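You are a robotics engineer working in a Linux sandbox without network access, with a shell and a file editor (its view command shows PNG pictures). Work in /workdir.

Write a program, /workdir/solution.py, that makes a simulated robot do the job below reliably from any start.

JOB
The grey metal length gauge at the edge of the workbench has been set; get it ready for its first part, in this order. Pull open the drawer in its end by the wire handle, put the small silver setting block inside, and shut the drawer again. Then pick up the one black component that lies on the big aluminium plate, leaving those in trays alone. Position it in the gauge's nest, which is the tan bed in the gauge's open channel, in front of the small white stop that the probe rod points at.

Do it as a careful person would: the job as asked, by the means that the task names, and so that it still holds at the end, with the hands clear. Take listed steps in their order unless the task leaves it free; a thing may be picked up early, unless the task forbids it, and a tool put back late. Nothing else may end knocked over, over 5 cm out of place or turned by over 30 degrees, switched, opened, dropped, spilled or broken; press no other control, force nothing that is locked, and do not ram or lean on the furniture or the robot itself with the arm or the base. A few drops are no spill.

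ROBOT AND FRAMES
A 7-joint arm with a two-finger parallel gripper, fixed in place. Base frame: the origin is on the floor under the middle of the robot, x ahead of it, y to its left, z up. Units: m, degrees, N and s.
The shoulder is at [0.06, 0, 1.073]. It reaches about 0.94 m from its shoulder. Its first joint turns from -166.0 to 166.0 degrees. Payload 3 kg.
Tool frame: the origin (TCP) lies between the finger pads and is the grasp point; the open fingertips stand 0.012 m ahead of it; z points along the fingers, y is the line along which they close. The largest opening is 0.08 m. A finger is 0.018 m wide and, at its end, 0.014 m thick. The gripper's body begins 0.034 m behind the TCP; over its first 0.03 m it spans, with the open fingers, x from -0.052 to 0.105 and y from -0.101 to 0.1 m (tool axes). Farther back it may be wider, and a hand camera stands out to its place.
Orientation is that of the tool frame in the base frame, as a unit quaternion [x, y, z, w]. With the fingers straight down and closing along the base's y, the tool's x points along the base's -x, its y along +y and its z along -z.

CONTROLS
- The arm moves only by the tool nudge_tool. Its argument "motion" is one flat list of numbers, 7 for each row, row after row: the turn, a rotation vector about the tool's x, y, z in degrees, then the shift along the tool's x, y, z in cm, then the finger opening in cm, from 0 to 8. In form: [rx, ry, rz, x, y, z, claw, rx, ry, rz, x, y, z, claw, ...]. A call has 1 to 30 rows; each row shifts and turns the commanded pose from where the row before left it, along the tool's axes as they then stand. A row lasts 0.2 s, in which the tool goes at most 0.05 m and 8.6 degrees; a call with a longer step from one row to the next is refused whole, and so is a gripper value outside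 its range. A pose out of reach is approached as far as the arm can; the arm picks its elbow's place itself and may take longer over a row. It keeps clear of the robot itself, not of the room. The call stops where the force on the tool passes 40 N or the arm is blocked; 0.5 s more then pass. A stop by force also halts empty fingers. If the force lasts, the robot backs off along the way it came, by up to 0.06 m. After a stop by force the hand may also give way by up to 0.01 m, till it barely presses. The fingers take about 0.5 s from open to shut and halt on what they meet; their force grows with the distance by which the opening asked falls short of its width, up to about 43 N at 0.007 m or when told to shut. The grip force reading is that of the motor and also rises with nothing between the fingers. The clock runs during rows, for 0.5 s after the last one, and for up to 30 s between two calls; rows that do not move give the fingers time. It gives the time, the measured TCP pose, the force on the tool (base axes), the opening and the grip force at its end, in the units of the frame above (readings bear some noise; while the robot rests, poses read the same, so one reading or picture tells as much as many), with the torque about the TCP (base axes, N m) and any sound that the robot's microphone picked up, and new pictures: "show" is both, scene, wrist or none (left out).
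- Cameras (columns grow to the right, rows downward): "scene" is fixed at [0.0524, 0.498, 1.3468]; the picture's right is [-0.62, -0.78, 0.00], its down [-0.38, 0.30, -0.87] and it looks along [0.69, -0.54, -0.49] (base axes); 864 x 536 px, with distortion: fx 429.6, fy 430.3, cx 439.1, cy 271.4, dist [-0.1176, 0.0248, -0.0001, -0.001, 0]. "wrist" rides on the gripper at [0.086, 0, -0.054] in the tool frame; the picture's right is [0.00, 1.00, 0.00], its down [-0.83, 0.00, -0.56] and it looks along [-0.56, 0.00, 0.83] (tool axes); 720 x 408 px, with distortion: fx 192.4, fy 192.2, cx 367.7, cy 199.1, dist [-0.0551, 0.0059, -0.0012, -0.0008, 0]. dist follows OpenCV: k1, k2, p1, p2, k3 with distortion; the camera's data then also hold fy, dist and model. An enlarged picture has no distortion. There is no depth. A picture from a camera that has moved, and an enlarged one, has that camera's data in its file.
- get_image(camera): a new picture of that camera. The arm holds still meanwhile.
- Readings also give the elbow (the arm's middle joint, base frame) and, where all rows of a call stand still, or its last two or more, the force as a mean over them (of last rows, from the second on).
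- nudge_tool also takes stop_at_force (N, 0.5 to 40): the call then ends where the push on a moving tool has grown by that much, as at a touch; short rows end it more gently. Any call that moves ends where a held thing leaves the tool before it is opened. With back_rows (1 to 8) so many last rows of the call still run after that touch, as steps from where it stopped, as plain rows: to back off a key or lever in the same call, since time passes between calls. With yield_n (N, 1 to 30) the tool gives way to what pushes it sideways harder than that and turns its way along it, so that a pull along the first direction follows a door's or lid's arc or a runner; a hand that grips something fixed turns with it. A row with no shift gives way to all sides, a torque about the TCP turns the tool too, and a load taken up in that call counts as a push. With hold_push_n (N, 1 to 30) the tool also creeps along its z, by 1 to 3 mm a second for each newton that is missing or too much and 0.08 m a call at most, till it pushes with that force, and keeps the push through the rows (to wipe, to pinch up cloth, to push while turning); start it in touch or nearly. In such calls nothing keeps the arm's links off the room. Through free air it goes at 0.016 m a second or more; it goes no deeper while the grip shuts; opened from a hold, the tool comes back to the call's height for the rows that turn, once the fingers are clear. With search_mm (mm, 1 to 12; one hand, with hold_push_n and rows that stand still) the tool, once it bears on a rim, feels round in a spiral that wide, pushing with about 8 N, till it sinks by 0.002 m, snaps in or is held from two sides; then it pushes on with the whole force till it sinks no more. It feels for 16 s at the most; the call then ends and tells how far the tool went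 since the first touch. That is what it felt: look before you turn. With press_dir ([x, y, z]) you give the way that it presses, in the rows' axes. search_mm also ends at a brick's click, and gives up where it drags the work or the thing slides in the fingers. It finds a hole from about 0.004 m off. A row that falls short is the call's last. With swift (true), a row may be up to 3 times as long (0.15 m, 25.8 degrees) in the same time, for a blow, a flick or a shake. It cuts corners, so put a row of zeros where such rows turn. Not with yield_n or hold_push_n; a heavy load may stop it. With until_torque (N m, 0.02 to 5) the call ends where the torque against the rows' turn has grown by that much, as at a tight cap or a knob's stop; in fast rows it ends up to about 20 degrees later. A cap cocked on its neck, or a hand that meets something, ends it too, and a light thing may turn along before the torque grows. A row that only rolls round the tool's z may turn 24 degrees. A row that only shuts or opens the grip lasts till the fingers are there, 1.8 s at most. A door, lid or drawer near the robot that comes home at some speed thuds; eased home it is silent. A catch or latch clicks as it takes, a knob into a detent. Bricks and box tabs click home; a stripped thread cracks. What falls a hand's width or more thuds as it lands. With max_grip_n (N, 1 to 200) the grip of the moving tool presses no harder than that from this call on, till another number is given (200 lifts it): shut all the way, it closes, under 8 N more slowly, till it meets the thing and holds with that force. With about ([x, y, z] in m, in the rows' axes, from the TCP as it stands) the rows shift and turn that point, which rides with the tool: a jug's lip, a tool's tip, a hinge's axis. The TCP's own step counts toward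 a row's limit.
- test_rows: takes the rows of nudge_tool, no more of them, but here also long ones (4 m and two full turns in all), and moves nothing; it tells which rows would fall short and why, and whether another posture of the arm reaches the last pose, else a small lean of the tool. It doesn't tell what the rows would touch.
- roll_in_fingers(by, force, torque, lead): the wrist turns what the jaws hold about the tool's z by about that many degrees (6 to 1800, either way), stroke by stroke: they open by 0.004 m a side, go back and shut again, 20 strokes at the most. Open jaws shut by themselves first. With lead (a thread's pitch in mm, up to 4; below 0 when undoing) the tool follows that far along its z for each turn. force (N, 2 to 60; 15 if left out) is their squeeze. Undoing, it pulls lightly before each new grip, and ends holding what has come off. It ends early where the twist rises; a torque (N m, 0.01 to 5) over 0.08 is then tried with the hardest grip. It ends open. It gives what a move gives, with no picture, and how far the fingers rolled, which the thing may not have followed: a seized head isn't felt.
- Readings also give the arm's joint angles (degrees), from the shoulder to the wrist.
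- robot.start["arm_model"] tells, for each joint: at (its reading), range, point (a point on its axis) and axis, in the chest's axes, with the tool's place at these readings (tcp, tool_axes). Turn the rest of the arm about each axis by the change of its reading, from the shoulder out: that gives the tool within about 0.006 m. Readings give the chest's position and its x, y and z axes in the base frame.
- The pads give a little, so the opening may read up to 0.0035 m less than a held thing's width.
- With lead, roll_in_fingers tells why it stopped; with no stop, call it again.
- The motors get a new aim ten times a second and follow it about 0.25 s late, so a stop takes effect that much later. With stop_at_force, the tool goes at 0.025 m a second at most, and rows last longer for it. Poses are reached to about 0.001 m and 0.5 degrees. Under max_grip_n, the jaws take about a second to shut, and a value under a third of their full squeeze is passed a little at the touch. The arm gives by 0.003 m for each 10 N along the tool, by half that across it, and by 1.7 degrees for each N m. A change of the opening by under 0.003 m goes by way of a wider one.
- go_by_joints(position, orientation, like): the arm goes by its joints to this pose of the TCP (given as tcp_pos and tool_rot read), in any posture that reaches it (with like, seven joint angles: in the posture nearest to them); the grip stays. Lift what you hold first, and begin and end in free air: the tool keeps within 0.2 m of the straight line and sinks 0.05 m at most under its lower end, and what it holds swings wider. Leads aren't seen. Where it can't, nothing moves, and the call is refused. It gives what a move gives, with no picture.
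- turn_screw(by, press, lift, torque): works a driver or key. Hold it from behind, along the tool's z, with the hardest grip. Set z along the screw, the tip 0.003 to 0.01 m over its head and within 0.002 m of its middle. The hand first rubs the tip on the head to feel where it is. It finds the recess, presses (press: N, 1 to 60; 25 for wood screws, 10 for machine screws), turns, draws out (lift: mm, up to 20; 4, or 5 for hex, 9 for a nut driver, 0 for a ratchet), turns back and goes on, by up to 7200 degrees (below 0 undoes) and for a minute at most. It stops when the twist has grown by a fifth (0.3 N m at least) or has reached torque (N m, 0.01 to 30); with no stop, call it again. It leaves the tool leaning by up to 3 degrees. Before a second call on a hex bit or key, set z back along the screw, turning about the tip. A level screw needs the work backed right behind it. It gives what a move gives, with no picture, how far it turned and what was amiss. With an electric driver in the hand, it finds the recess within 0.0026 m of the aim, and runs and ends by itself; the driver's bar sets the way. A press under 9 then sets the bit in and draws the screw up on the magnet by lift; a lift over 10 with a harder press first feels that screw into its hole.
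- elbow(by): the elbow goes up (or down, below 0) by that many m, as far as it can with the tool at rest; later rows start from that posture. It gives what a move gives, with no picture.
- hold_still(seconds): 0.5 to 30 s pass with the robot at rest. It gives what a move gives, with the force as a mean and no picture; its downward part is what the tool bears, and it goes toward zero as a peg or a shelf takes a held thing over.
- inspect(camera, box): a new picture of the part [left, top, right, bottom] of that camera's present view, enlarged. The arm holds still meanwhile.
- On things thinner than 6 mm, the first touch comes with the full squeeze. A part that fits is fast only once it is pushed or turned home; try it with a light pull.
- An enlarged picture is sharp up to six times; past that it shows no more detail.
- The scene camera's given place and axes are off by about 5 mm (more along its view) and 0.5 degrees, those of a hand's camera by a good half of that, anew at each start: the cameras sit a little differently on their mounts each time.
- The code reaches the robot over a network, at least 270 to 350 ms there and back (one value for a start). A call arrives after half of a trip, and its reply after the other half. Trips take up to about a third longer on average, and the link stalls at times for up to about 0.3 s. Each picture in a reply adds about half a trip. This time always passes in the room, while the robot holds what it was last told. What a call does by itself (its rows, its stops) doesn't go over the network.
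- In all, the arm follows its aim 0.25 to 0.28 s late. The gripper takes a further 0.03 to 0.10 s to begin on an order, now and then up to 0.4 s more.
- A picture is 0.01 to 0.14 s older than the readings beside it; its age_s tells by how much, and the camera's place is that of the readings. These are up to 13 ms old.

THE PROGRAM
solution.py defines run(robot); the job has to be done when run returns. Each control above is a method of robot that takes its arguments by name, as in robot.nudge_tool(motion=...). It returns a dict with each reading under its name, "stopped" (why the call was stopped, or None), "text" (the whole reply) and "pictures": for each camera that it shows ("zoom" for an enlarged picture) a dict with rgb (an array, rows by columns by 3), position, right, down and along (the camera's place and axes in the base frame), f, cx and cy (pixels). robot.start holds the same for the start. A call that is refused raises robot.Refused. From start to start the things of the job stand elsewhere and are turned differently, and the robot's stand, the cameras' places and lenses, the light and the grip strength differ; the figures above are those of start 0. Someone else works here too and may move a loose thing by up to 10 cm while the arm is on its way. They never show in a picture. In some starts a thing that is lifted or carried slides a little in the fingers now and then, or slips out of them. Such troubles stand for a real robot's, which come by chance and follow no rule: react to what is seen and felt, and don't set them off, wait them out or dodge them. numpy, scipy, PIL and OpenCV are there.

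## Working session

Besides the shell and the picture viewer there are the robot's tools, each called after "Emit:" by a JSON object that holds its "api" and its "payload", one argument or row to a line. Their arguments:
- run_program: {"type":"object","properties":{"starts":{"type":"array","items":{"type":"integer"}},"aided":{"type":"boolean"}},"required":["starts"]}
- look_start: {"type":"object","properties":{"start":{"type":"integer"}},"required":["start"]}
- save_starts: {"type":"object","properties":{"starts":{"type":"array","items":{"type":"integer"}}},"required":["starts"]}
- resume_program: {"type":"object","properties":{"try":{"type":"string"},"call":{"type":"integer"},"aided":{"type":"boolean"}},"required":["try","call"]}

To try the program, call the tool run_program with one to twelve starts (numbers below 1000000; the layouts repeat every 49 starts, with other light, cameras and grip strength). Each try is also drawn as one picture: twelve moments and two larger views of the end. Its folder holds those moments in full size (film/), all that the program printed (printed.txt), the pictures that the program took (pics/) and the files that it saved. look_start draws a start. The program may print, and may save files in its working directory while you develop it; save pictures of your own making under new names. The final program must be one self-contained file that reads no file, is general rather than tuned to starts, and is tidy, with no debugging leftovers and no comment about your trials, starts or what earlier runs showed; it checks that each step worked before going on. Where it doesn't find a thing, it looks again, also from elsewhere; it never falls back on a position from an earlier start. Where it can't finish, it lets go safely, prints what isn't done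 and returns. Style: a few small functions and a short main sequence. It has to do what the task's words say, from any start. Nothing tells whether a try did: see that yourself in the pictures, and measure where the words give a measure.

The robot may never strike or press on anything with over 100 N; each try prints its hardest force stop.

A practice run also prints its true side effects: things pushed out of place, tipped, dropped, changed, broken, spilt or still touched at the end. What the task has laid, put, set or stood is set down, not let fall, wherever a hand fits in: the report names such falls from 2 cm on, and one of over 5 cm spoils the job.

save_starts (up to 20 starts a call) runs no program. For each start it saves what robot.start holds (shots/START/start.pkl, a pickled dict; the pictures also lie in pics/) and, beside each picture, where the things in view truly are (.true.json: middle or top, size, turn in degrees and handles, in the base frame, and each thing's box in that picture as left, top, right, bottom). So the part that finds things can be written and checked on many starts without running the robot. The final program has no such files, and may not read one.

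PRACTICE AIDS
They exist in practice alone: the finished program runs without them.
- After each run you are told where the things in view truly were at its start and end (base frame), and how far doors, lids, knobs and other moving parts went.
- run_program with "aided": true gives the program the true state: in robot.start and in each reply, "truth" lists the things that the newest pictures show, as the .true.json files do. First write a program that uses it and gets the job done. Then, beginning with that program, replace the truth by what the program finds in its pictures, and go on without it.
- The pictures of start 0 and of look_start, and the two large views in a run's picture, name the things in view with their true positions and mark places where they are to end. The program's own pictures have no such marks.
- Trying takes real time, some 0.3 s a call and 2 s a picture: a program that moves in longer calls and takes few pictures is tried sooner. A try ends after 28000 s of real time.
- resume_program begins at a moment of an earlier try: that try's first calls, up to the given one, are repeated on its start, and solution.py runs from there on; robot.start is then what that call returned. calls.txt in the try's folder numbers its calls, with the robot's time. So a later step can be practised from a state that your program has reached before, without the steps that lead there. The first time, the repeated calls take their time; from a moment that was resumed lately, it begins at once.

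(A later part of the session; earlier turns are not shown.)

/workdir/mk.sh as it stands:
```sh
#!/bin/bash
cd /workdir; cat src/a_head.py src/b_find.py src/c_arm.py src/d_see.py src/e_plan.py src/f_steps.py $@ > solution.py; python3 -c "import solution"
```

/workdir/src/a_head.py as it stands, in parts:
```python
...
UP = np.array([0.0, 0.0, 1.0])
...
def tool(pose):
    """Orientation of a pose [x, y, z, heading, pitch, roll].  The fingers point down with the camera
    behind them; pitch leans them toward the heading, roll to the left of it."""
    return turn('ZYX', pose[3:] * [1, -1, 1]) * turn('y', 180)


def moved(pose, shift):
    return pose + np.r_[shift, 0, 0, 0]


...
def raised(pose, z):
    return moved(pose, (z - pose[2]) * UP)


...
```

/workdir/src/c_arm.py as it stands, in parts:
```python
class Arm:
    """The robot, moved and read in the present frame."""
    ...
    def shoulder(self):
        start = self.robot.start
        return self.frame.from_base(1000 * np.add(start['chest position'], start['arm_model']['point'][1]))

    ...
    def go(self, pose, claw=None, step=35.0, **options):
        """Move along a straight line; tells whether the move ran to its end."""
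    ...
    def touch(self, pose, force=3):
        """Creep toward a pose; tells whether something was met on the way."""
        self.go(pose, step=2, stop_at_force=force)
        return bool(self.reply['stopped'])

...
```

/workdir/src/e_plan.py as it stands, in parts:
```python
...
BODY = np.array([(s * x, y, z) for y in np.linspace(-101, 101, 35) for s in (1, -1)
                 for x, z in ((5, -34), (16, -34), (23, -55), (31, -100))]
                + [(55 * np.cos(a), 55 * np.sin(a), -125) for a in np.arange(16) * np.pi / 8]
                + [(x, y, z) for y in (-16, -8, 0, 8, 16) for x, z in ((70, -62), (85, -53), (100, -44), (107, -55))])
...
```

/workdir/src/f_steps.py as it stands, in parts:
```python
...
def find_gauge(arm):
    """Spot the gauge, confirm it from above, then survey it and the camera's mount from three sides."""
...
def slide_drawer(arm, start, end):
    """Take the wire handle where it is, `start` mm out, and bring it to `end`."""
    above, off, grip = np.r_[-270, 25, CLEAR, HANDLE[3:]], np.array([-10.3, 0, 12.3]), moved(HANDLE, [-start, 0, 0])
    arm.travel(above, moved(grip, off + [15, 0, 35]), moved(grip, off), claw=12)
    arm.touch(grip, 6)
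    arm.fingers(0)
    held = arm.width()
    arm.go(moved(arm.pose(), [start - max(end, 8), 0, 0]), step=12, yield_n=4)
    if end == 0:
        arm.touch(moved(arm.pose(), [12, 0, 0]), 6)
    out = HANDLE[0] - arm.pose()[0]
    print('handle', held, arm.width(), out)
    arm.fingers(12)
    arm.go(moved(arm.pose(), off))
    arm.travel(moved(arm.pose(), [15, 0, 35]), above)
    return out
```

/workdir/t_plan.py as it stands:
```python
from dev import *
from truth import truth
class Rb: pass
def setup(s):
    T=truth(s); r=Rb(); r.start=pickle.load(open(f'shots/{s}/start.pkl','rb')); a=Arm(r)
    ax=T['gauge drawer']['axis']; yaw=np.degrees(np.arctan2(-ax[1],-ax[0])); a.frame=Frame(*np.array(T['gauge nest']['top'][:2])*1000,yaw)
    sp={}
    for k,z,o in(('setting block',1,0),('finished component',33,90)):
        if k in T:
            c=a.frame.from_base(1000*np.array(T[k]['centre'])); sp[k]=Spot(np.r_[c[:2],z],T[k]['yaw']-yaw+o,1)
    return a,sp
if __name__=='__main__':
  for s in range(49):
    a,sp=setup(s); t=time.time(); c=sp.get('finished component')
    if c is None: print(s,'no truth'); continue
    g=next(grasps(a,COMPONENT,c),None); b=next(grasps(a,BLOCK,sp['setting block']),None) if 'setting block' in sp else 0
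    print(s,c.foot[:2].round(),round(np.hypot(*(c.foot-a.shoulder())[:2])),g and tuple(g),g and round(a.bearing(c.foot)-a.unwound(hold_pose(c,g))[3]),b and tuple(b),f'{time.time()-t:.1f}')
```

Emit:
{"api": "run_program", "payload": {
  "starts": [16],
  "aided": true
}}

```text
start 16: the program crashed; ended at 80 s after 37 calls; force stops 0; side effects: part loose was dragged, not carried; picture: runs/016_start16/film.png
truly, at the start (base frame, m): gauge drawer middle [0.131, 0.504, 0.79], slid to 0.0 (shut 0.0, open 0.15); setting block middle [0.157, 0.568, 0.837], turned -117.0 degrees; gauge drawer tray top [0.131, 0.49, 0.778], turned 90.0 degrees; finished component middle [0.415, 0.727, 0.868], turned -173.0 degrees; gauge nest top [0.155, 0.7, 0.832], turned 90.0 degrees; reset button middle [0.367, 0.266, 0.837], slid to -0.0 (shut 0.0, open 0.004); finished component middle [0.288, 0.502, 0.824], turned 89.0 degrees; gauge button middle [0.367, 0.217, 0.837], slid to -0.0 (shut 0.0, open 0.004); finished component middle [0.246, 0.535, 0.824], turned 90.0 degrees; finished component middle [0.331, 0.502, 0.824], turned 91.0 degrees; finished component middle [0.289, 0.535, 0.824], turned 91.0 degrees; finished component middle [0.246, 0.535, 0.807], turned 90.0 degrees; nip button middle [0.367, 0.167, 0.837], slid to -0.0 (shut 0.0, open 0.004); finished component middle [0.374, 0.503, 0.841], turned 89.0 degrees; finished component middle [0.332, 0.535, 0.824], turned 88.0 degrees; finished component middle [0.289, 0.568, 0.824], turned 89.0 degrees
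truly, at the end (base frame, m): gauge drawer middle [0.131, 0.504, 0.79], slid to -0.0 (shut 0.0, open 0.15); setting block middle [0.157, 0.568, 0.837], turned -117.0 degrees; finished component middle [0.445, 0.807, 0.868], turned 171.0 degrees; gauge nest top [0.155, 0.7, 0.832], turned 90.0 degrees; finished component middle [0.46, 0.635, 0.841], turned 89.0 degrees; finished component middle [0.374, 0.634, 0.807], turned 91.0 degrees; finished component middle [0.332, 0.634, 0.824], turned 91.0 degrees; finished component middle [0.418, 0.633, 0.79], turned 92.0 degrees; finished component middle [0.46, 0.602, 0.841], turned 92.0 degrees; second far bristle tuft middle [0.448, 0.581, 0.895], turned to -0.0 degrees (shut 0.0, open 50.0); finished component middle [0.375, 0.633, 0.79], turned 89.0 degrees; second far bristle tips middle [0.448, 0.581, 0.928], slid to -0.0 (shut 0.0, open 0.028); finished component middle [0.374, 0.601, 0.807], turned 90.0 degrees; far nipper jaw middle [0.483, 0.582, 0.951], turned to 7.0 degrees (shut 0.0, open 7.0); finished component middle [0.418, 0.6, 0.79], turned 90.0 degrees; finished component middle [0.417, 0.569, 0.841], turned 90.0 degrees
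truly, parts that move: gauge drawer slides from 0 (shut) to 150 (open) mm: 0 at the start, 0 to 129.4 on the way, -0 at the end; reset button slides from 0 (shut) to 4 (open) mm: -0 at the start, -0 to -0 on the way, -0 at the end; gauge button slides from 0 (shut) to 4 (open) mm: -0 at the start, -0 to -0 on the way, -0 at the end; nip button slides from 0 (shut) to 4 (open) mm: -0 at the start, -0 to -0 on the way, -0 at the end; bench power switch turns from 0 (shut) to 90 (open) degrees: 90 at the start, 90 to 90 on the way, 90 at the end; second far bristle tips slides from 0 (shut) to 28 (open) mm: -0 at the start, -0 to -0 on the way, -0 at the end; gauge probe slides from 0 (shut) to 36 (open) mm: -0 at the start, -0 to -0 on the way, -0 at the end; far nipper jaw turns from 0 (shut) to 7 (open) degrees: 7 at the start, 7 to 7 on the way, 7 at the end
handle 7.4 7.4 129.13282527942812
handle 7.4 7.4 1.033010168567671
Traceback (most recent call last):
  File "solution.py", line 515, in run
    _run(Spy(robot))
    ~~~~^^^^^^^^^^^^
  File "solution.py", line 463, in run
    arm.travel(*way_in(pose)[:3], claw=0)
    ~~~~~~~~~~^^^^^^^^^^^^^^^^^^^^^^^^^^^
  File "solution.py", line 186, in travel
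    raise NotDone(f'the arm did not get through ({self.reply["stopped"] or "out of reach"})')
<run_path>.NotDone: the arm did not get through (out of reach)
```

```bash
cd /workdir && tail -n +10 runs/016_start16/log.txt
```

```text
  [10] nudge t23 [-269.4   24.   165.7] [-65.3 -26.5  45.4] F [-0.6  0.4  0.1] w12.1/0 [ 80 -15 -12 154  71  48   1]  
  [11] nudge t25 [-297.7   25.8   33. ] [-64.8 -26.8  46.2] F [ 0.7 -0.4  0.8] w12.1/0 [ 79   4 -12 154  90  49 -28]  
  [12] nudge t26 [-315.2   25.8    1.9] [-64.9 -26.8  46.1] F [ 0.   0.2 -0.3] w12.1/0 [ 78   9 -12 155  94  51 -34]  
  [13] nudge t29 [-303.6   25.   -10.7] [-64.9 -26.8  46. ] F [-0.5 -0.3 -0.7] w12.1/0 [ 78  13 -12 152  96  51 -35]  
  [14] nudge t31 [-303.6   25.   -10.4] [-65.  -27.3  45.7] F [-0.9  0.5  0.1] w7.4/45 [ 78  13 -12 152  95  51 -34]  
  [15] nudge t34 [-432.8   25.1  -10.6] [-65.  -27.3  45.9] F [-1.4  1.6  0.3] w7.4/46 [ 69   2 -17 170  87  52 -44]  
  [16] nudge t36 [-432.4   24.8  -10.1] [-65.  -27.1  46. ] F [0.2 1.4 3.1] w12.7/2 [ 69   2 -17 170  87  52 -44]  
  [17] nudge t37 [-443.4   25.6    2. ] [-65.1 -27.3  45.8] F [0.4 0.4 0.2] w12.5/0 [ 68  -3 -18 172  83  51 -41]  
  [18] nudge t38 [-429.4   24.7   37.2] [-65.3 -27.3  45.7] F [ 0.1 -1.3 -0.6] w12.5/0 [ 68 -13 -16 174  77  50 -30]  
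  [19] nudge t40 [-269.2   25.4  165.5] [-65.1 -26.6  45.6] F [-0.3 -0.1 -0.3] w12.5/0 [ 73 -15  -5 154  72  49   0]  
  [20] nudge t45 [-299.5   20.7   98.1] [0.  0.6 0.1] F [ 0.2  0.  -0.1] w40.5/0 [ 76 -10   4 154   2  36 -12]  
  [21] pic 5 run
  [22] nudge t50 [-270.3   24.4  165.8] [-65.3 -26.9  45.7] F [-0.4  0.   0.3] w12.8/0 [ 73 -15  -5 154  72  49   0]  
  [23] nudge t52 [-425.5   24.8   33.1] [-64.6 -26.7  46.2] F [ 0.5 -1.1  0.2] w12.8/0 [ 68 -11 -15 173  79  50 -32]  
  [24] nudge t53 [-445.3   24.8    1.2] [-65.3 -27.1  45.9] F [ 0.4  0.4 -0.1] w12.8/0 [ 67  -3 -16 172  83  51 -42]  
  [25] nudge t56 [-432.5   25.2  -11.4] [-65.1 -26.7  45.9] F [-0.3  0.  -0.6] w12.8/0 [ 68   2 -15 170  88  52 -45]  
  [26] nudge t58 [-432.5   25.6  -10.7] [-65.2 -26.6  46.1] F [0.7 0.9 2.9] w7.4/45 [ 68   2 -15 170  88  52 -45]  
  [27] nudge t61 [-312.2   25.8  -10.9] [-65.4 -26.9  46. ] F [ 1.8 -2.   3.5] w7.4/45 [ 72  12  -7 154  96  50 -36]  
  [28] nudge t63 [-304.7   25.7  -10.7] [-65.4 -26.8  46.1] F [1.8 0.1 3.5] w7.4/45 [ 73  12  -6 153  96  50 -36] stopped in row 6: the force on the tool changed by as much as was asked; the commanded pose now lies on the row's line, as far along as the tool got 
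  [29] nudge t65 [-304.7   25.8  -10.8] [-65.4 -26.8  46.1] F [0.1 0.1 0. ] w12.4/0 [ 73  12  -6 153  96  50 -36]  
  [30] nudge t66 [-316.2   27.4    1.2] [-64.9 -26.7  46.1] F [ 0.5  0.6 -0.5] w12.4/0 [ 72   9  -7 155  94  50 -34]  
  [31] nudge t67 [-300.9   26.8   36.3] [-64.8 -26.8  45.9] F [ 0.  -0.3 -0.4] w12.4/0 [ 72   3  -6 155  90  48 -27]  
  [32] nudge t69 [-271.3   25.1  165.2] [-65.  -26.7  45.9] F [ 0.1  0.6 -0.3] w12.4/0 [ 71 -15  -3 154  73  50  -1]  
  [33] nudge t73 [ -18.5 -112.1  165.7] [-50.3  20.1  -0. ] F [-0.6 -0.3 -0.7] w79.8/0 [ 84  25 -10 100 -11  39  43]  
  [34] pic 6 run
Spot(foot=array([  27.25, -259.5 ,   33.  ]), yaw=np.int64(0), score=np.float32(0.47776774))
  [35] nudge t77 [   7.5 -247.4  165.3] [-26.1  25.1   0.3] F [ 0.  -0.4 -0.7] w0.0/35 [63 35  2 87 -1 32  1]  
  [36] nudge t79 [   5.3 -249.7  104.2] [-25.8  25.   -0.3] F [ 0.2  0.1 -0.2] w0.0/35 [63 40  2 89 -2 26  1]  
  [37] nudge t80 [  31.4 -256.5   74.2] [-24.8  25.2  -1.6] F [-4.3  5.7 11. ] w0.0/35 [64 48  0 80 -4 27  2]  
```

```bash
cd /workdir && sed -i 's/off + \[15, 0, 35\]/off + [35, 0, 35]/; s/moved(arm.pose(), \[15, 0, 35\])/moved(arm.pose(), [35, 0, 35])/' src/f_steps.py && cat > src/x_test.py <<'EOF'

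def run(robot):
    arm = Arm(robot)
    find_gauge(arm)
    for h, p, r, z0, claw in ((0, 0, 0, 25, 36), (0, 20, 0, 28, 36), (0, 30, 0, 35, 36), (0, 38, 0, 50, 36), (0, 46, 0, 60, 36), (-90, 0, 25, 45, 0), (-90, 0, 35, 55, 0), (-90, 0, 45, 65, 0), (-180, -45, 0, 35, 36), (-180, -60, 0, 35, 36), (-180, -70, 0, 40, 36)):
        pose = np.array([-125., 72, z0, h, p, r])
        arm.go(raised(pose, 110), claw=claw); arm.go(pose, step=10, stop_at_force=4)
        t = arm.touch(raised(pose, 8), 3); q = arm.pose()
        F = [(x, s * (claw / 2 + y), 12) for s in (1, -1) for x in (-9, 9) for y in (0, 14)]
        print((h, p, r), t, q.round(1), 'tips', (q[:3] + tool(q).apply(F))[:, 2].min().round(1) - 1, 'body', (q[:3] + tool(q).apply(BODY))[:, 2].min().round(1) - 1, 'T', arm.reply['torque'], arm.reply['contact_force'])
        arm.go(raised(pose, 110))
EOF
./mk.sh src/x_test.py src/dbg.py
```

```text
(no output)
```

Emit:
{"api": "run_program", "payload": {
  "starts": [44],
  "aided": true
}}

```text
start 44: the program ran to its end; ended at 135 s after 53 calls; force stops 1, the hardest at 40 N; side effects: none; picture: runs/017_start44/film.png
truly, at the start (base frame, m): gauge drawer middle [0.373, 0.237, 0.79], slid to 0.0 (shut 0.0, open 0.15); setting block middle [0.332, 0.269, 0.837], turned 75.0 degrees; finished component middle [0.305, 0.581, 0.868], turned 63.0 degrees; gauge nest top [0.251, 0.392, 0.832], turned 135.0 degrees; long nylon shim middle [0.124, 0.524, 0.902], turned 135.0 degrees; nylon shim middle [0.105, 0.485, 0.902], turned 135.0 degrees; nylon shim middle [0.113, 0.479, 0.902], turned 135.0 degrees; gauge probe middle [0.194, 0.45, 0.836], slid to -0.0 (shut 0.0, open 0.036); thin air tube middle [0.173, 0.316, 0.821];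 steel rod middle [0.293, 0.323, 0.836], turned 135.0 degrees; air hose middle [0.319, 0.76, 0.814]; finished component middle [0.392, 0.44, 0.807], turned 134.0 degrees
truly, at the end (base frame, m): gauge drawer middle [0.373, 0.237, 0.79], slid to 0.0 (shut 0.0, open 0.15); setting block middle [0.332, 0.269, 0.837], turned 75.0 degrees; finished component middle [0.305, 0.581, 0.868], turned 63.0 degrees; gauge nest top [0.251, 0.392, 0.832], turned 135.0 degrees; steel rod middle [0.293, 0.323, 0.836], turned 135.0 degrees; thin air tube middle [0.173, 0.316, 0.821]; finished component middle [0.432, 0.34, 0.824], turned 135.0 degrees; finished component middle [0.409, 0.363, 0.807], turned 136.0 degrees; finished component middle [0.432, 0.34, 0.807], turned 135.0 degrees; finished component middle [0.439, 0.394, 0.824], turned 134.0 degrees; finished component middle [0.416, 0.417, 0.824], turned 135.0 degrees; finished component middle [0.462, 0.37, 0.824], turned 136.0 degrees; gauge probe middle [0.194, 0.45, 0.836], slid to -0.0 (shut 0.0, open 0.036); finished component middle [0.392, 0.44, 0.807], turned 134.0 degrees; finished component middle [0.493, 0.4, 0.824], turned 133.0 degrees; finished component middle [0.423, 0.471, 0.824], turned 136.0 degrees
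truly, parts that move: gauge drawer slides from 0 (shut) to 150 (open) mm: 0 at the start, 0 to 0 on the way, 0 at the end; gauge probe slides from 0 (shut) to 36 (open) mm: -0 at the start, -0 to -0 on the way, -0 at the end
(0, 0, 0) True [-125.    71.7   13.7   -0.1   -0.     0.1] tips 0.6000000000000001 body 46.5 T [0.01, 0.0, -0.02] [0.7, 0.6, 0.4]
(0, 20, 0) True [-125.5   72.3   15.6    0.    19.9    0. ] tips 0.19999999999999996 body 21.9 T [-0.03, 0.0, -0.04] [0.5, -0.9, -0.1]
(0, 30, 0) True [-124.4   70.3   16.2   -0.    30.     0.1] tips 0.30000000000000004 body 3.4000000000000004 T [-0.01, -0.01, -0.01] [-0.2, -0.5, 0.1]
(0, 38, 0) True [-125.5   70.8   21.    -0.    37.9   -0.4] tips 4.8 body -6.8 T [-0.28, -0.18, -0.15] [-1.9, -1.2, 4.0]
(0, 46, 0) True [-126.4   70.    35.4    0.2   45.9   -0.2] tips 19.5 body -6.9 T [-0.04, -0.03, -0.03] [0.4, -0.7, 0.2]
(-90, 0, 25) True [-124.5   72.1   17.6  -90.1    0.2   25.2] tips -0.19999999999999996 body 4.4 T [0.01, 0.01, 0.0] [-0.1, -0.6, 1.0]
(-90, 0, 35) True [-125.3   71.2   25.4  -90.1   -0.2   34.5] tips 6.6 body -4.8 T [0.03, -0.03, 0.0] [-0.2, -0.7, -0.4]
(-90, 0, 45) True [-125.5   71.5   42.7  -90.3   -0.1   44.6] tips 23.3 body -5.1 T [-0.04, -0.02, -0.02] [-0.1, 0.1, 0.4]
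(-180, -45, 0) True [-126.6   71.8   15.9 -180.5  -45.1   -0.1] tips 0.0 body 27.4 T [0.03, -0.02, 0.04] [0.4, -0.3, 0.3]
(-180, -60, 0) True [-124.2   71.9   23.7 -179.4  -59.9    0.5] tips 8.7 body 25.4 T [-0.01, -0.01, 0.0] [0.8, -0.6, 0.5]
(-180, -70, 0) True [-124.4   71.4   34.2 -180.3  -69.9   -0.5] tips 20.5 body 24.6 T [-0.02, -0.01, -0.01] [-0.4, -0.5, 0.4]
```

```bash
cd /workdir && tail -n 15 runs/017_start44/log.txt | cut -c1-260; grep -n "40" runs/017_start44/log.txt | grep -i "passed\|40 N" | cut -c1-300
```

```text
  [39] nudge t98 [-121.9   75.2   65.6] [-90.2  -0.1  45.1] F [0.  0.1 0.1] w0.0/20 [ 66  -8 -36 159  51  54 -54]  
  [40] nudge t101 [-125.5   71.5   42.7] [-90.3  -0.1  44.6] F [-0.1  0.1  0.4] w0.0/20 [ 67  -2 -36 158  56  54 -60] stopped in row 14: the force on the tool changed by as much as was asked; the commanded pose now lies on the row's line, as far along as the t
  [41] nudge t103 [-123.5   72.5  107.6] [-90.2   0.1  44.9] F [-0.6  0.3 -0.7] w0.0/0 [ 63 -17 -34 160  43  56 -45]  
  [42] nudge t109 [-125.8   71.3  111.4] [-179.6  -45.1   -0.3] F [ 0.6 -0.4 -0.2] w36.0/0 [ 47 -15 -19 158  46  60  42]  
  [43] nudge t112 [-124.3   73.4   36. ] [179.6 -45.1   0. ] F [-0.6 -0.4 -0.3] w36.0/0 [ 49  -1 -18 158  58  54  28]  
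  [44] nudge t116 [-126.6   71.8   15.9] [179.5 -45.1  -0.1] F [ 0.4 -0.3  0.3] w35.8/0 [ 49   4 -18 156  61  54  24] stopped in row 12: the force on the tool changed by as much as was asked; the commanded pose now lies on the row's line, as far along as the t
  [45] nudge t117 [-122.3   70.5  109.6] [180.  -44.9  -0.1] F [ 0.7  0.3 -0.5] w35.9/0 [ 46 -15 -17 158  47  59  42]  
  [46] nudge t119 [-126.6   73.3  110.6] [-179.3  -60.1    0.5] F [ 0.  -0.1  0.6] w35.9/0 [ 45  -7 -23 155  54  74  31]  
  [47] nudge t122 [-125.5   73.2   34.8] [-179.5  -60.     0.4] F [-0.2 -0.2  0.3] w35.9/0 [ 45   8 -21 152  62  71  18]  
  [48] nudge t125 [-124.2   71.9   23.7] [-179.4  -59.9    0.5] F [ 0.8 -0.6  0.5] w35.9/0 [ 45  11 -21 152  63  71  17] stopped in row 8: the force on the tool changed by as much as was asked; the commanded pose now lies on the row's line, as far along as the
  [49] nudge t126 [-126.8   72.3  111.2] [178.9 -60.   -0.9] F [-0.9 -0.5 -0.7] w35.9/0 [ 43  -6 -21 154  54  74  32]  
  [50] nudge t128 [-125.1   71.7  109.6] [-179.4  -70.2    0.9] F [1.1 0.3 0.8] w35.9/0 [ 42   1 -24 152  58  84  24]  
  [51] nudge t131 [-124.9   72.6   39.2] [179.6 -70.   -0.6] F [-0.2  0.1 -0.2] w35.9/0 [ 41  14 -21 148  63  82  15]  
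  [52] nudge t133 [-124.4   71.4   34.2] [179.7 -69.9  -0.5] F [-0.4 -0.5  0.4] w35.9/0 [ 41  15 -21 148  63  82  14] stopped in row 5: the force on the tool changed by as much as was asked; the commanded pose now lies on the row's line, as far along as the to
  [53] nudge t134 [-124.9   73.9  111. ] [180. -70.  -0.] F [-0.8  0.4  0.2] w35.9/0 [ 40   0 -22 152  58  84  25]  
16:  [16] nudge t39 [-125.5   72.3   15.6] [ 0.  19.9  0. ] F [ 0.5 -0.9 -0.1] w36.2/0 [ 110  -10  -69  165   28   22 -119] stopped in row 9: the force on the tool passed its limit at 40 N (the readings are from after the stop); the commanded pose is now the measured one 
```

View /workdir/runs/017_start44/film.png

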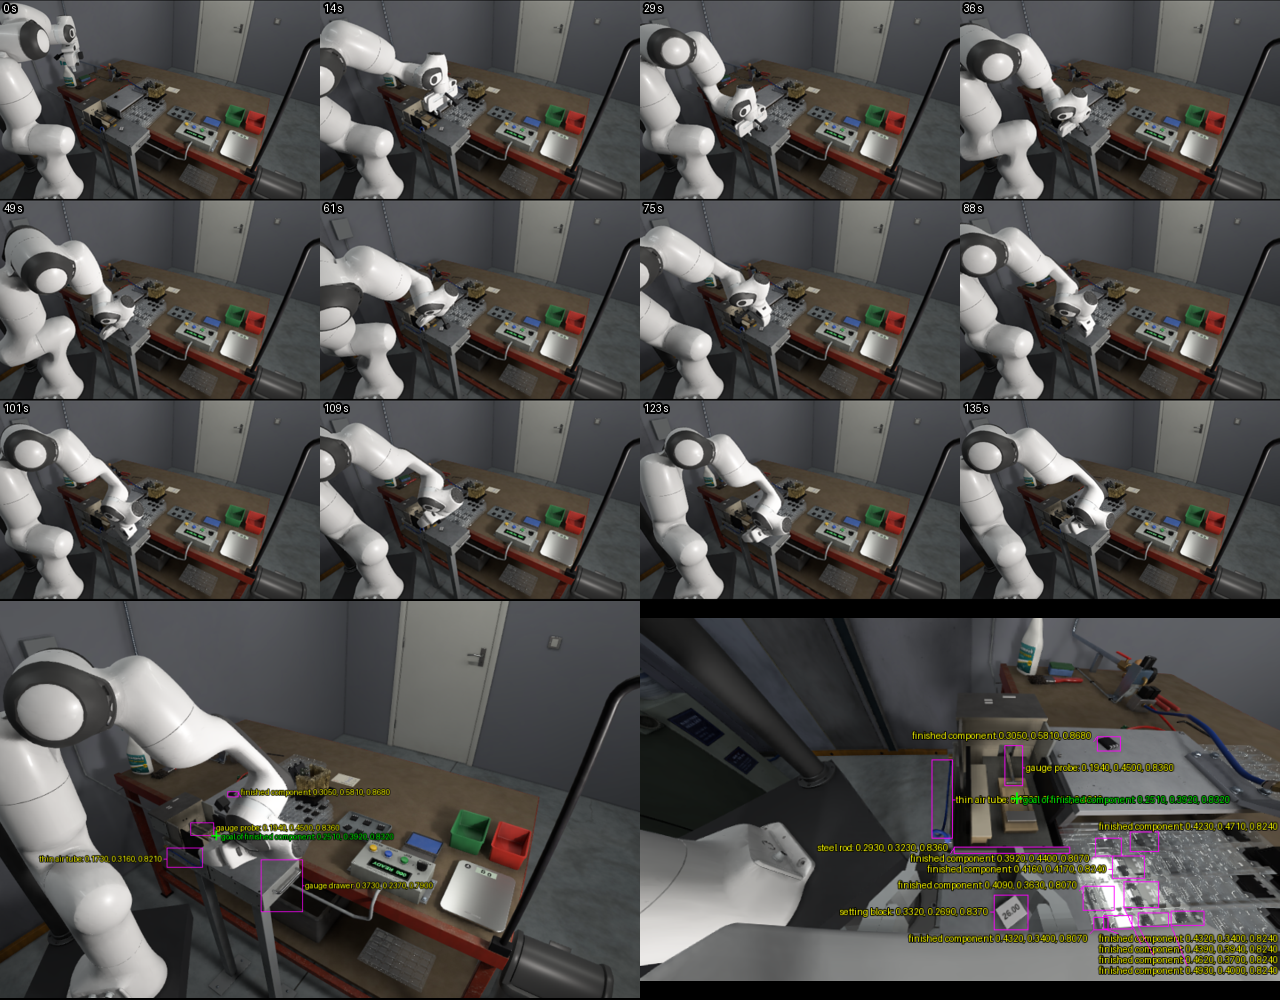

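```bash
cd /workdir && sed -i 's/self.go(pose, step=2, stop_at_force=force)/self.go(pose, step=1, stop_at_force=force)/' src/c_arm.py && cat > src/x_test.py <<'EOF'

def run(robot):
    arm = Arm(robot)
    find_gauge(arm)
    for x, y, h, p, r, z0, claw in ((-125, 50, -180, -60, 0, 35, 0), (-125, 50, -180, -70, 0, 42, 0), (-125, 50, -180, -80, 0, 52, 0), (-125, 50, -180, -70, 10, 55, 0), (-125, 50, -180, -70, -10, 55, 0), (-125, 130, -180, -70, 0, 42, 0), (-125, 160, -180, -70, 0, 42, 0)):
        pose = np.array([x, y, z0, h, p, r], float)
        arm.go(raised(pose, 110), claw=claw); arm.go(pose, step=10, stop_at_force=4)
        t = arm.touch(raised(pose, 14), 3); q = arm.pose()
        arm.go(moved(q, -2 * UP), step=1); r_ = robot.hold_still(seconds=1.5)
        F = arm.frame.R.inv().apply(r_['contact_force']); T = arm.frame.R.inv().apply(r_['torque'])
        c = np.array([-T[1], T[0], 0]) / F[2] * 1000; c[2] = 1 - q[2]
        print((h, p, r), t, q.round(1), 'F', F.round(1), 'contact in tool', tool(q).inv().apply(c).round(0))
        arm.go(raised(pose, 110))
EOF
./mk.sh src/x_test.py src/dbg.py; python3 -c "
from t_plan import *
for s in range(49):
    a,sp=setup(s)
    if 'setting block' in sp and sp['setting block'].foot[0]<-235: print(s,sp['setting block'].foot,a.shoulder())"
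```

```text
0 [-255.    4.    1.] [-689.9  255.1  241. ]
2 [-259.51   62.93    1.  ] [-757.31  212.7   241.  ]
3 [-241.   44.    1.] [-590.1  405.   241.2]
6 [-248.    5.    1.] [-700.1  194.9  241. ]
7 [-261.   -0.    1.] [-550.2  445.   241. ]
10 [-258.   77.    1.] [-739.9  204.8  241. ]
13 [-257.39   73.54    1.  ] [-607.97  247.35  241.2 ]
14 [-252.   21.    1.] [-750.1  145.   241. ]
22 [-239.  -23.    1.] [-689.9  204.7  241. ]
35 [-244.    6.    1.] [-650.1  144.9  241. ]
36 [-239.71   58.69    1.  ] [-757.31  212.84  241.  ]
41 [-252.44    9.19    1.  ] [-758.16  312.54  241.  ]
```

Emit:
{"api": "run_program", "payload": {
  "starts": [22],
  "aided": true
}}

```text
start 22: the program ran to its end; ended at 152 s after 64 calls; force stops 0; side effects: none; picture: runs/018_start22/film.png
truly, at the start (base frame, m): gauge drawer middle [0.554, -0.181, 0.79], slid to 0.0 (shut 0.0, open 0.15); setting block middle [0.511, -0.228, 0.837], turned -95.0 degrees; finished component middle [0.84, -0.454, 0.868], turned 154.0 degrees; gauge nest top [0.75, -0.205, 0.832], turned 0.0 degrees; steel rod middle [0.671, -0.186, 0.836], turned 0.0 degrees; finished component middle [0.585, -0.296, 0.824], turned 0.0 degrees; finished component middle [0.585, -0.296, 0.807], turned 0.0 degrees; thin air tube middle [0.752, -0.096, 0.821]; finished component middle [0.552, -0.338, 0.824], turned -1.0 degrees
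truly, at the end (base frame, m): gauge drawer middle [0.554, -0.181, 0.79], slid to -0.0 (shut 0.0, open 0.15); setting block middle [0.511, -0.228, 0.837], turned -95.0 degrees; finished component middle [0.84, -0.454, 0.868], turned 154.0 degrees; gauge nest top [0.75, -0.205, 0.832], turned 0.0 degrees; steel rod middle [0.671, -0.186, 0.836], turned 0.0 degrees; thin air tube middle [0.752, -0.096, 0.821]; finished component middle [0.585, -0.296, 0.824], turned 0.0 degrees; finished component middle [0.618, -0.296, 0.807], turned 1.0 degrees; finished component middle [0.585, -0.296, 0.807], turned 0.0 degrees; gauge probe middle [0.831, -0.205, 0.836], slid to -0.0 (shut 0.0, open 0.036); finished component middle [0.618, -0.339, 0.824], turned -1.0 degrees; finished component middle [0.651, -0.339, 0.824], turned 0.0 degrees; finished component middle [0.585, -0.339, 0.824], turned 1.0 degrees; finished component middle [0.552, -0.338, 0.824], turned -1.0 degrees; finished component middle [0.684, -0.338, 0.807], turned -1.0 degrees; nylon shim middle [0.919, -0.168, 0.902], turned 0.0 degrees
truly, parts that move: gauge drawer slides from 0 (shut) to 150 (open) mm: 0 at the start, 0 to 0 on the way, -0 at the end; gauge probe slides from 0 (shut) to 36 (open) mm: -0 at the start, -0 to -0 on the way, -0 at the end
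(-180, -60, 0) True [-123.8   50.6   23.8  179.7  -60.1   -0.5] F [ 0.5 -0.2  6.6] contact in tool [-48.   3. -37.]
(-180, -70, 0) False [-125.7   46.4   38.4  179.6  -67.6   -1.6] F [ 0.2 -0.1  0.7] contact in tool [-45.  -0. -12.]
(-180, -80, 0) False [-128.6   44.8   87.4  180.2  -72.6   -1.7] F [ 0.4 -0.9  0.9] contact in tool [-79.   1.  36.]
(-180, -70, 10) False [-122.6   45.1   74.2  179.   -67.1    6. ] F [-1.   1.4 -0.2] contact in tool [-47.  90.  86.]
(-180, -70, -10) True [-124.5   51.9   45.7  179.7  -69.9  -10.2] F [ 0.9 -0.8  1.2] contact in tool [-45.  -7.   9.]
(-180, -70, 0) False [-124.2  126.6   72.7  180.   -67.2   -1.5] F [-0.6 -0.  -0.1] contact in tool [ 128. -189.  493.]
(-180, -70, 0) False [-123.3  141.8   76.5  180.5  -66.6   -1.1] F [ 0.3 -0.7  0.6] contact in tool [-89.  16. -16.]
```

```bash
cd /workdir && ls && cat mk.sh && cat src/a_head.py src/b_find.py src/c_arm.py
```

```text
ba.py
ba2.py
ba3.py
base.py
dev.py
ex1.py
ex2.py
ex3.py
ex4.py
ex5.py
ex6.py
geo.py
kin.py
mk.sh
mont.py
pics
reach.py
reach2.py
reach3.py
runs
shots
show.py
solution.py
src
start0
stat1.py
t_ba.py
t_cal.py
t_coarse.py
t_drag.py
t_loc.py
t_plan.py
t_rect.py
tab.py
truth.py
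v
#!/bin/bash
cd /workdir; cat src/a_head.py src/b_find.py src/c_arm.py src/d_see.py src/e_plan.py src/f_steps.py $@ > solution.py; python3 -c "import solution"
"""Get the length gauge ready: setting block into its drawer, black component into its nest.

Lengths are in mm.  Once the gauge is found, everything is in its frame: the origin is the middle of
the nest's bed, x runs from the drawer toward the probe, y away from the bench, z up.
"""
from collections import namedtuple
from itertools import product

import cv2
import numpy as np
from scipy.ndimage import map_coordinates
from scipy.optimize import least_squares
from scipy.spatial.transform import Rotation as Rot

NEST_HEIGHT = 832.0
CLEAR = 165.0  # from this height up the hand is clear of everything on the bench
UP = np.array([0.0, 0.0, 1.0])


class NotDone(Exception):
    """A step could not be completed."""


def turn(axis, degrees):
    return Rot.from_euler(axis, degrees, degrees=True)


def tool(pose):
    """Orientation of a pose [x, y, z, heading, pitch, roll].  The fingers point down with the camera
    behind them; pitch leans them toward the heading, roll to the left of it."""
    return turn('ZYX', pose[3:] * [1, -1, 1]) * turn('y', 180)


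def moved(pose, shift):
    return pose + np.r_[shift, 0, 0, 0]


def backed(pose, distance):
    return moved(pose, tool(pose).apply([0, 0, -distance]))


def raised(pose, z):
    return moved(pose, (z - pose[2]) * UP)


class Frame:
    """A level frame at the height of the nest."""

    def __init__(self, x=0.0, y=0.0, yaw=0.0):
        self.origin, self.yaw, self.R = np.array([x, y, NEST_HEIGHT]), yaw, turn('z', yaw)

    def to_base(self, p):
        return self.R.apply(p) + self.origin

    def from_base(self, p):
        return self.R.inv().apply(p - self.origin)


class View:
    """A picture and its camera in a frame; `mount` is the camera's shift and turn on its holder."""

    def __init__(self, pic, frame, mount=np.zeros(6)):
        axes = np.c_[pic['right'], pic['down'], pic['along']]
        self.pic, self.rgb = pic, pic['rgb']
        self.eye = frame.from_base(1000 * np.array(pic['position']) + axes @ mount[:3])
        self.axes = frame.R.as_matrix().T @ axes @ Rot.from_rotvec(mount[3:], degrees=True).as_matrix()
        self.f, self.c = np.array([pic['f'], pic.get('fy', pic['f'])]), np.array([pic['cx'], pic['cy']])
        self.dist = np.array(pic.get('dist', np.zeros(5)), float)

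    def project(self, p):
        q = (np.asarray(p, float) - self.eye) @ self.axes
        x, y = np.moveaxis(q[..., :2] / np.maximum(q[..., 2:], 1.0), -1, 0)
        k1, k2, p1, p2, _ = self.dist
        r2 = np.minimum(x * x + y * y, 6.0)
        s = 1 + k1 * r2 + k2 * r2 * r2 + 2 * (p1 * y + p2 * x)
        return np.stack([x * s + p2 * r2, y * s + p1 * r2], -1) * self.f + self.c

    def hit(self, uv, z):
        """Where the ray through a pixel meets the level z."""
        xy = cv2.undistortPoints(((np.array(uv) - self.c) / self.f).reshape(1, 1, 2), np.eye(3), self.dist)
        ray = self.axes @ np.r_[xy.ravel(), 1]
        return self.eye + ray * (z - self.eye[2]) / min(ray[2], -1e-3)

    def sample(self, image, p):
        """Values of a one-channel image at points of the scene; nan outside the picture."""
        return map_coordinates(image, np.moveaxis(self.project(p), -1, 0)[::-1], order=1, cval=np.nan)

    def tones(self, blur=0.7):
        """Log brightness and log red-to-blue ratio."""
        rgb = cv2.GaussianBlur(self.rgb.astype(np.float32), (0, 0), blur) + 8
        return np.log(rgb.mean(2)), np.log(rgb[..., 0] / rgb[..., 2])


def grid(x0, x1, y0, y1, z, step):
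    x, y = np.meshgrid(np.arange(x0, x1 + 1e-6, step), np.arange(y0, y1 + 1e-6, step))
    return np.stack([x, y, np.full(x.shape, float(z))], -1)


STICKER = np.array([-86.0, 25.6, 1.0])
# Patches of the gauge: x0, x1, y0, y1, z, then brightness and warmth against those of its cover.
LOOKS = [(-265, -190, -45, 95, 1, 0, 0), (-180, -105, -45, 95, 1, 0, 0), (-100, -88, -45, 0, 1, 0, 0),
         (-100, -88, 50, 90, 1, 0, 0), (-18, 18, -14, 14, 0, -.05, .45), (-55, 45, 52, 62, 20, .2, .25),
         (-55, 45, 28, 36, -8, -.6, .1), (-68, -57, -35, 35, -8, -.6, .1), (-20, 55, 72, 75, 42, -1.3, .1),
         (-25, 50, -52, -47, 30, -1.3, .1), (-25, 130, -180, -85, 33, .1, 0), (-25, 130, -290, -190, 33, .1, 0),
         (120, 160, -45, 80, 70, -.5, .05), (-260, -90, 125, 145, 1, -.45, 0), (-335, -312, 0, 95, 1, -.45, .1)]


def correlation(values, model):
    """Row-wise correlation with the model, skipping what is unseen and scaled down for it."""
    seen = np.isfinite(values)
    n = np.maximum(seen.sum(-1, keepdims=True), 1)
    a, b = (np.where(seen, v - np.where(seen, v, 0).sum(-1, keepdims=True) / n, 0) for v in (values, model))
    return (a * b).sum(-1) / np.sqrt((a * a).sum(-1) * (b * b).sum(-1) + 1e-6) * np.sqrt(seen.mean(-1))


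def spot_gauge(pic):
    """Score and rough frame of the gauge: each yellow spot is tried as its sticker, at every heading."""
    view = View(pic, Frame())
    light, warm = view.tones()
    yellow = warm - cv2.medianBlur(np.clip(warm * 60 + 100, 0, 255).astype(np.uint8), 31) / 60 + 100 / 60
    rows, cols = np.nonzero((yellow == cv2.dilate(yellow, np.ones((9, 9)))) & (yellow > .2) & (light > 3.4))
    points = np.array([(x, y, z) for x0, x1, y0, y1, z, *_ in LOOKS
                       for x, y in product(np.linspace(x0, x1, 4), np.linspace(y0, y1, 4))]) - STICKER
    model = np.repeat(np.array(LOOKS)[:, 5:], 16, 0)
    yaws = np.arange(0, 360, 3.0)
    fans = np.einsum('aij,nj->ani', turn('z', yaws[:, None]).as_matrix(), points)
    best = 0.0, None
    for i in np.argsort(-yellow[rows, cols])[:150]:
        patch = yellow[max(rows[i] - 12, 0):rows[i] + 13, max(cols[i] - 12, 0):cols[i] + 13]
        v, u = np.nonzero(patch > .6 * yellow[rows[i], cols[i]])
        spot = view.hit((max(cols[i] - 12, 0) + u.mean(), max(rows[i] - 12, 0) + v.mean()), STICKER[2])
        if not 250 < np.hypot(*spot[:2]) < 1000:
            continue
        score = sum(correlation(view.sample(im, fans + spot), m) for im, m in zip((light, warm), model.T)) / 2
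        k = np.argmax(score)
        if score[k] > best[0]:
            best = score[k], Frame(*(spot - turn('z', yaws[k]).apply(STICKER))[:2], yaws[k])
    return best


class Arm:
    """The robot, moved and read in the present frame."""

    def __init__(self, robot):
        self.robot, self.reply = robot, robot.start
        self.frame, self.mount, self.claw = Frame(), np.zeros(6), 80.0

    def shoulder(self):
        start = self.robot.start
        return self.frame.from_base(1000 * np.add(start['chest position'], start['arm_model']['point'][1]))

    def bearing(self, p):
        x, y, _ = p[:3] - self.shoulder()
        return np.degrees(np.arctan2(y, x))

    def unwound(self, pose):
        """The pose with its heading counted within the range of the last joint."""
        low = self.bearing(pose) - 135
        return np.r_[pose[:3], low + (pose[3] - low) % 360, pose[4:]]

    def pose(self):
        R = self.frame.R.inv() * Rot.from_quat(self.reply['tool_rot']) * turn('y', 180)
        p = self.frame.from_base(1000 * np.array(self.reply['tcp_pos']))
        return self.unwound(np.r_[p, R.as_euler('ZYX', degrees=True) * [1, -1, 1]])

    def width(self):
        return 1000 * self.reply['gripper_width']

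    def go(self, pose, claw=None, step=35.0, **options):
        """Move along a straight line; tells whether the move ran to its end."""
        self.claw = self.claw if claw is None else claw
        start, end = self.pose(), self.unwound(np.array(pose, float))
        n = int(max(np.linalg.norm((end - start)[:3]) / step, np.abs(end - start)[3:].sum() / 8)) + 1
        path = np.linspace(start, end, n + 1)
        rows = [np.r_[(tool(a).inv() * tool(b)).as_rotvec(degrees=True), tool(a).inv().apply((b - a)[:3]) / 10,
                      self.claw / 10] for a, b in zip(path, path[1:])]
        for i in range(0, n, 30):
            self.reply = self.robot.nudge_tool(motion=np.concatenate(rows[i:i + 30]).tolist(), **options)
            if self.reply['stopped']:
                return False
        return np.linalg.norm((self.pose() - end)[:3]) < 8

    def travel(self, *poses, **options):
        for pose in poses:
            if not self.go(pose, **options):
                raise NotDone(f'the arm did not get through ({self.reply["stopped"] or "out of reach"})')

    def touch(self, pose, force=3):
        """Creep toward a pose; tells whether something was met on the way."""
        self.go(pose, step=1, stop_at_force=force)
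        return bool(self.reply['stopped'])

    def fingers(self, claw, force=200):
        self.claw = claw
        self.reply = self.robot.nudge_tool(motion=[0, 0, 0, 0, 0, 0, claw / 10] * 3, max_grip_n=force)

    def rise(self):
        if self.pose()[2] < CLEAR - 10:
            self.go(raised(self.pose(), CLEAR))

    def camera(self):
        """The wrist camera where it is now, without a new picture."""
        start = self.robot.start
        pic = dict(start['pictures']['wrist'])
        since = Rot.from_quat(self.reply['tool_rot']) * Rot.from_quat(start['tool_rot']).inv()
        pic['position'] = self.reply['tcp_pos'] + since.apply(np.subtract(pic['position'], start['tcp_pos']))
        pic.update({axis: since.apply(np.array(pic[axis])) for axis in ('right', 'down', 'along')})
        return View(pic, self.frame, self.mount)

    def look(self, area=None, rim=22):
        """A wrist picture; with an area (x0, x1, y0, y1, level), enlarged round it."""
        if area is None:
            return View(self.robot.get_image(camera='wrist')['pictures']['wrist'], self.frame, self.mount)
        camera, (x0, x1, y0, y1, level) = self.camera(), area
        size = np.array(camera.rgb.shape[1::-1])
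        uv = np.clip(camera.project(list(product((x0 - rim, x1 + rim), (y0 - rim, y1 + rim), (level, level + 9)))), 0, size)
        half = size * np.clip((np.ptp(uv, axis=0) / size).max(), 1 / 6, 1) / 2
        centre = np.clip((uv.min(0) + uv.max(0)) / 2, half, size - half)
        box = np.r_[centre - half, centre + half].round().astype(int).tolist()
        return View(self.robot.inspect(camera='wrist', box=box)['pictures']['zoom'], self.frame, self.mount)
```

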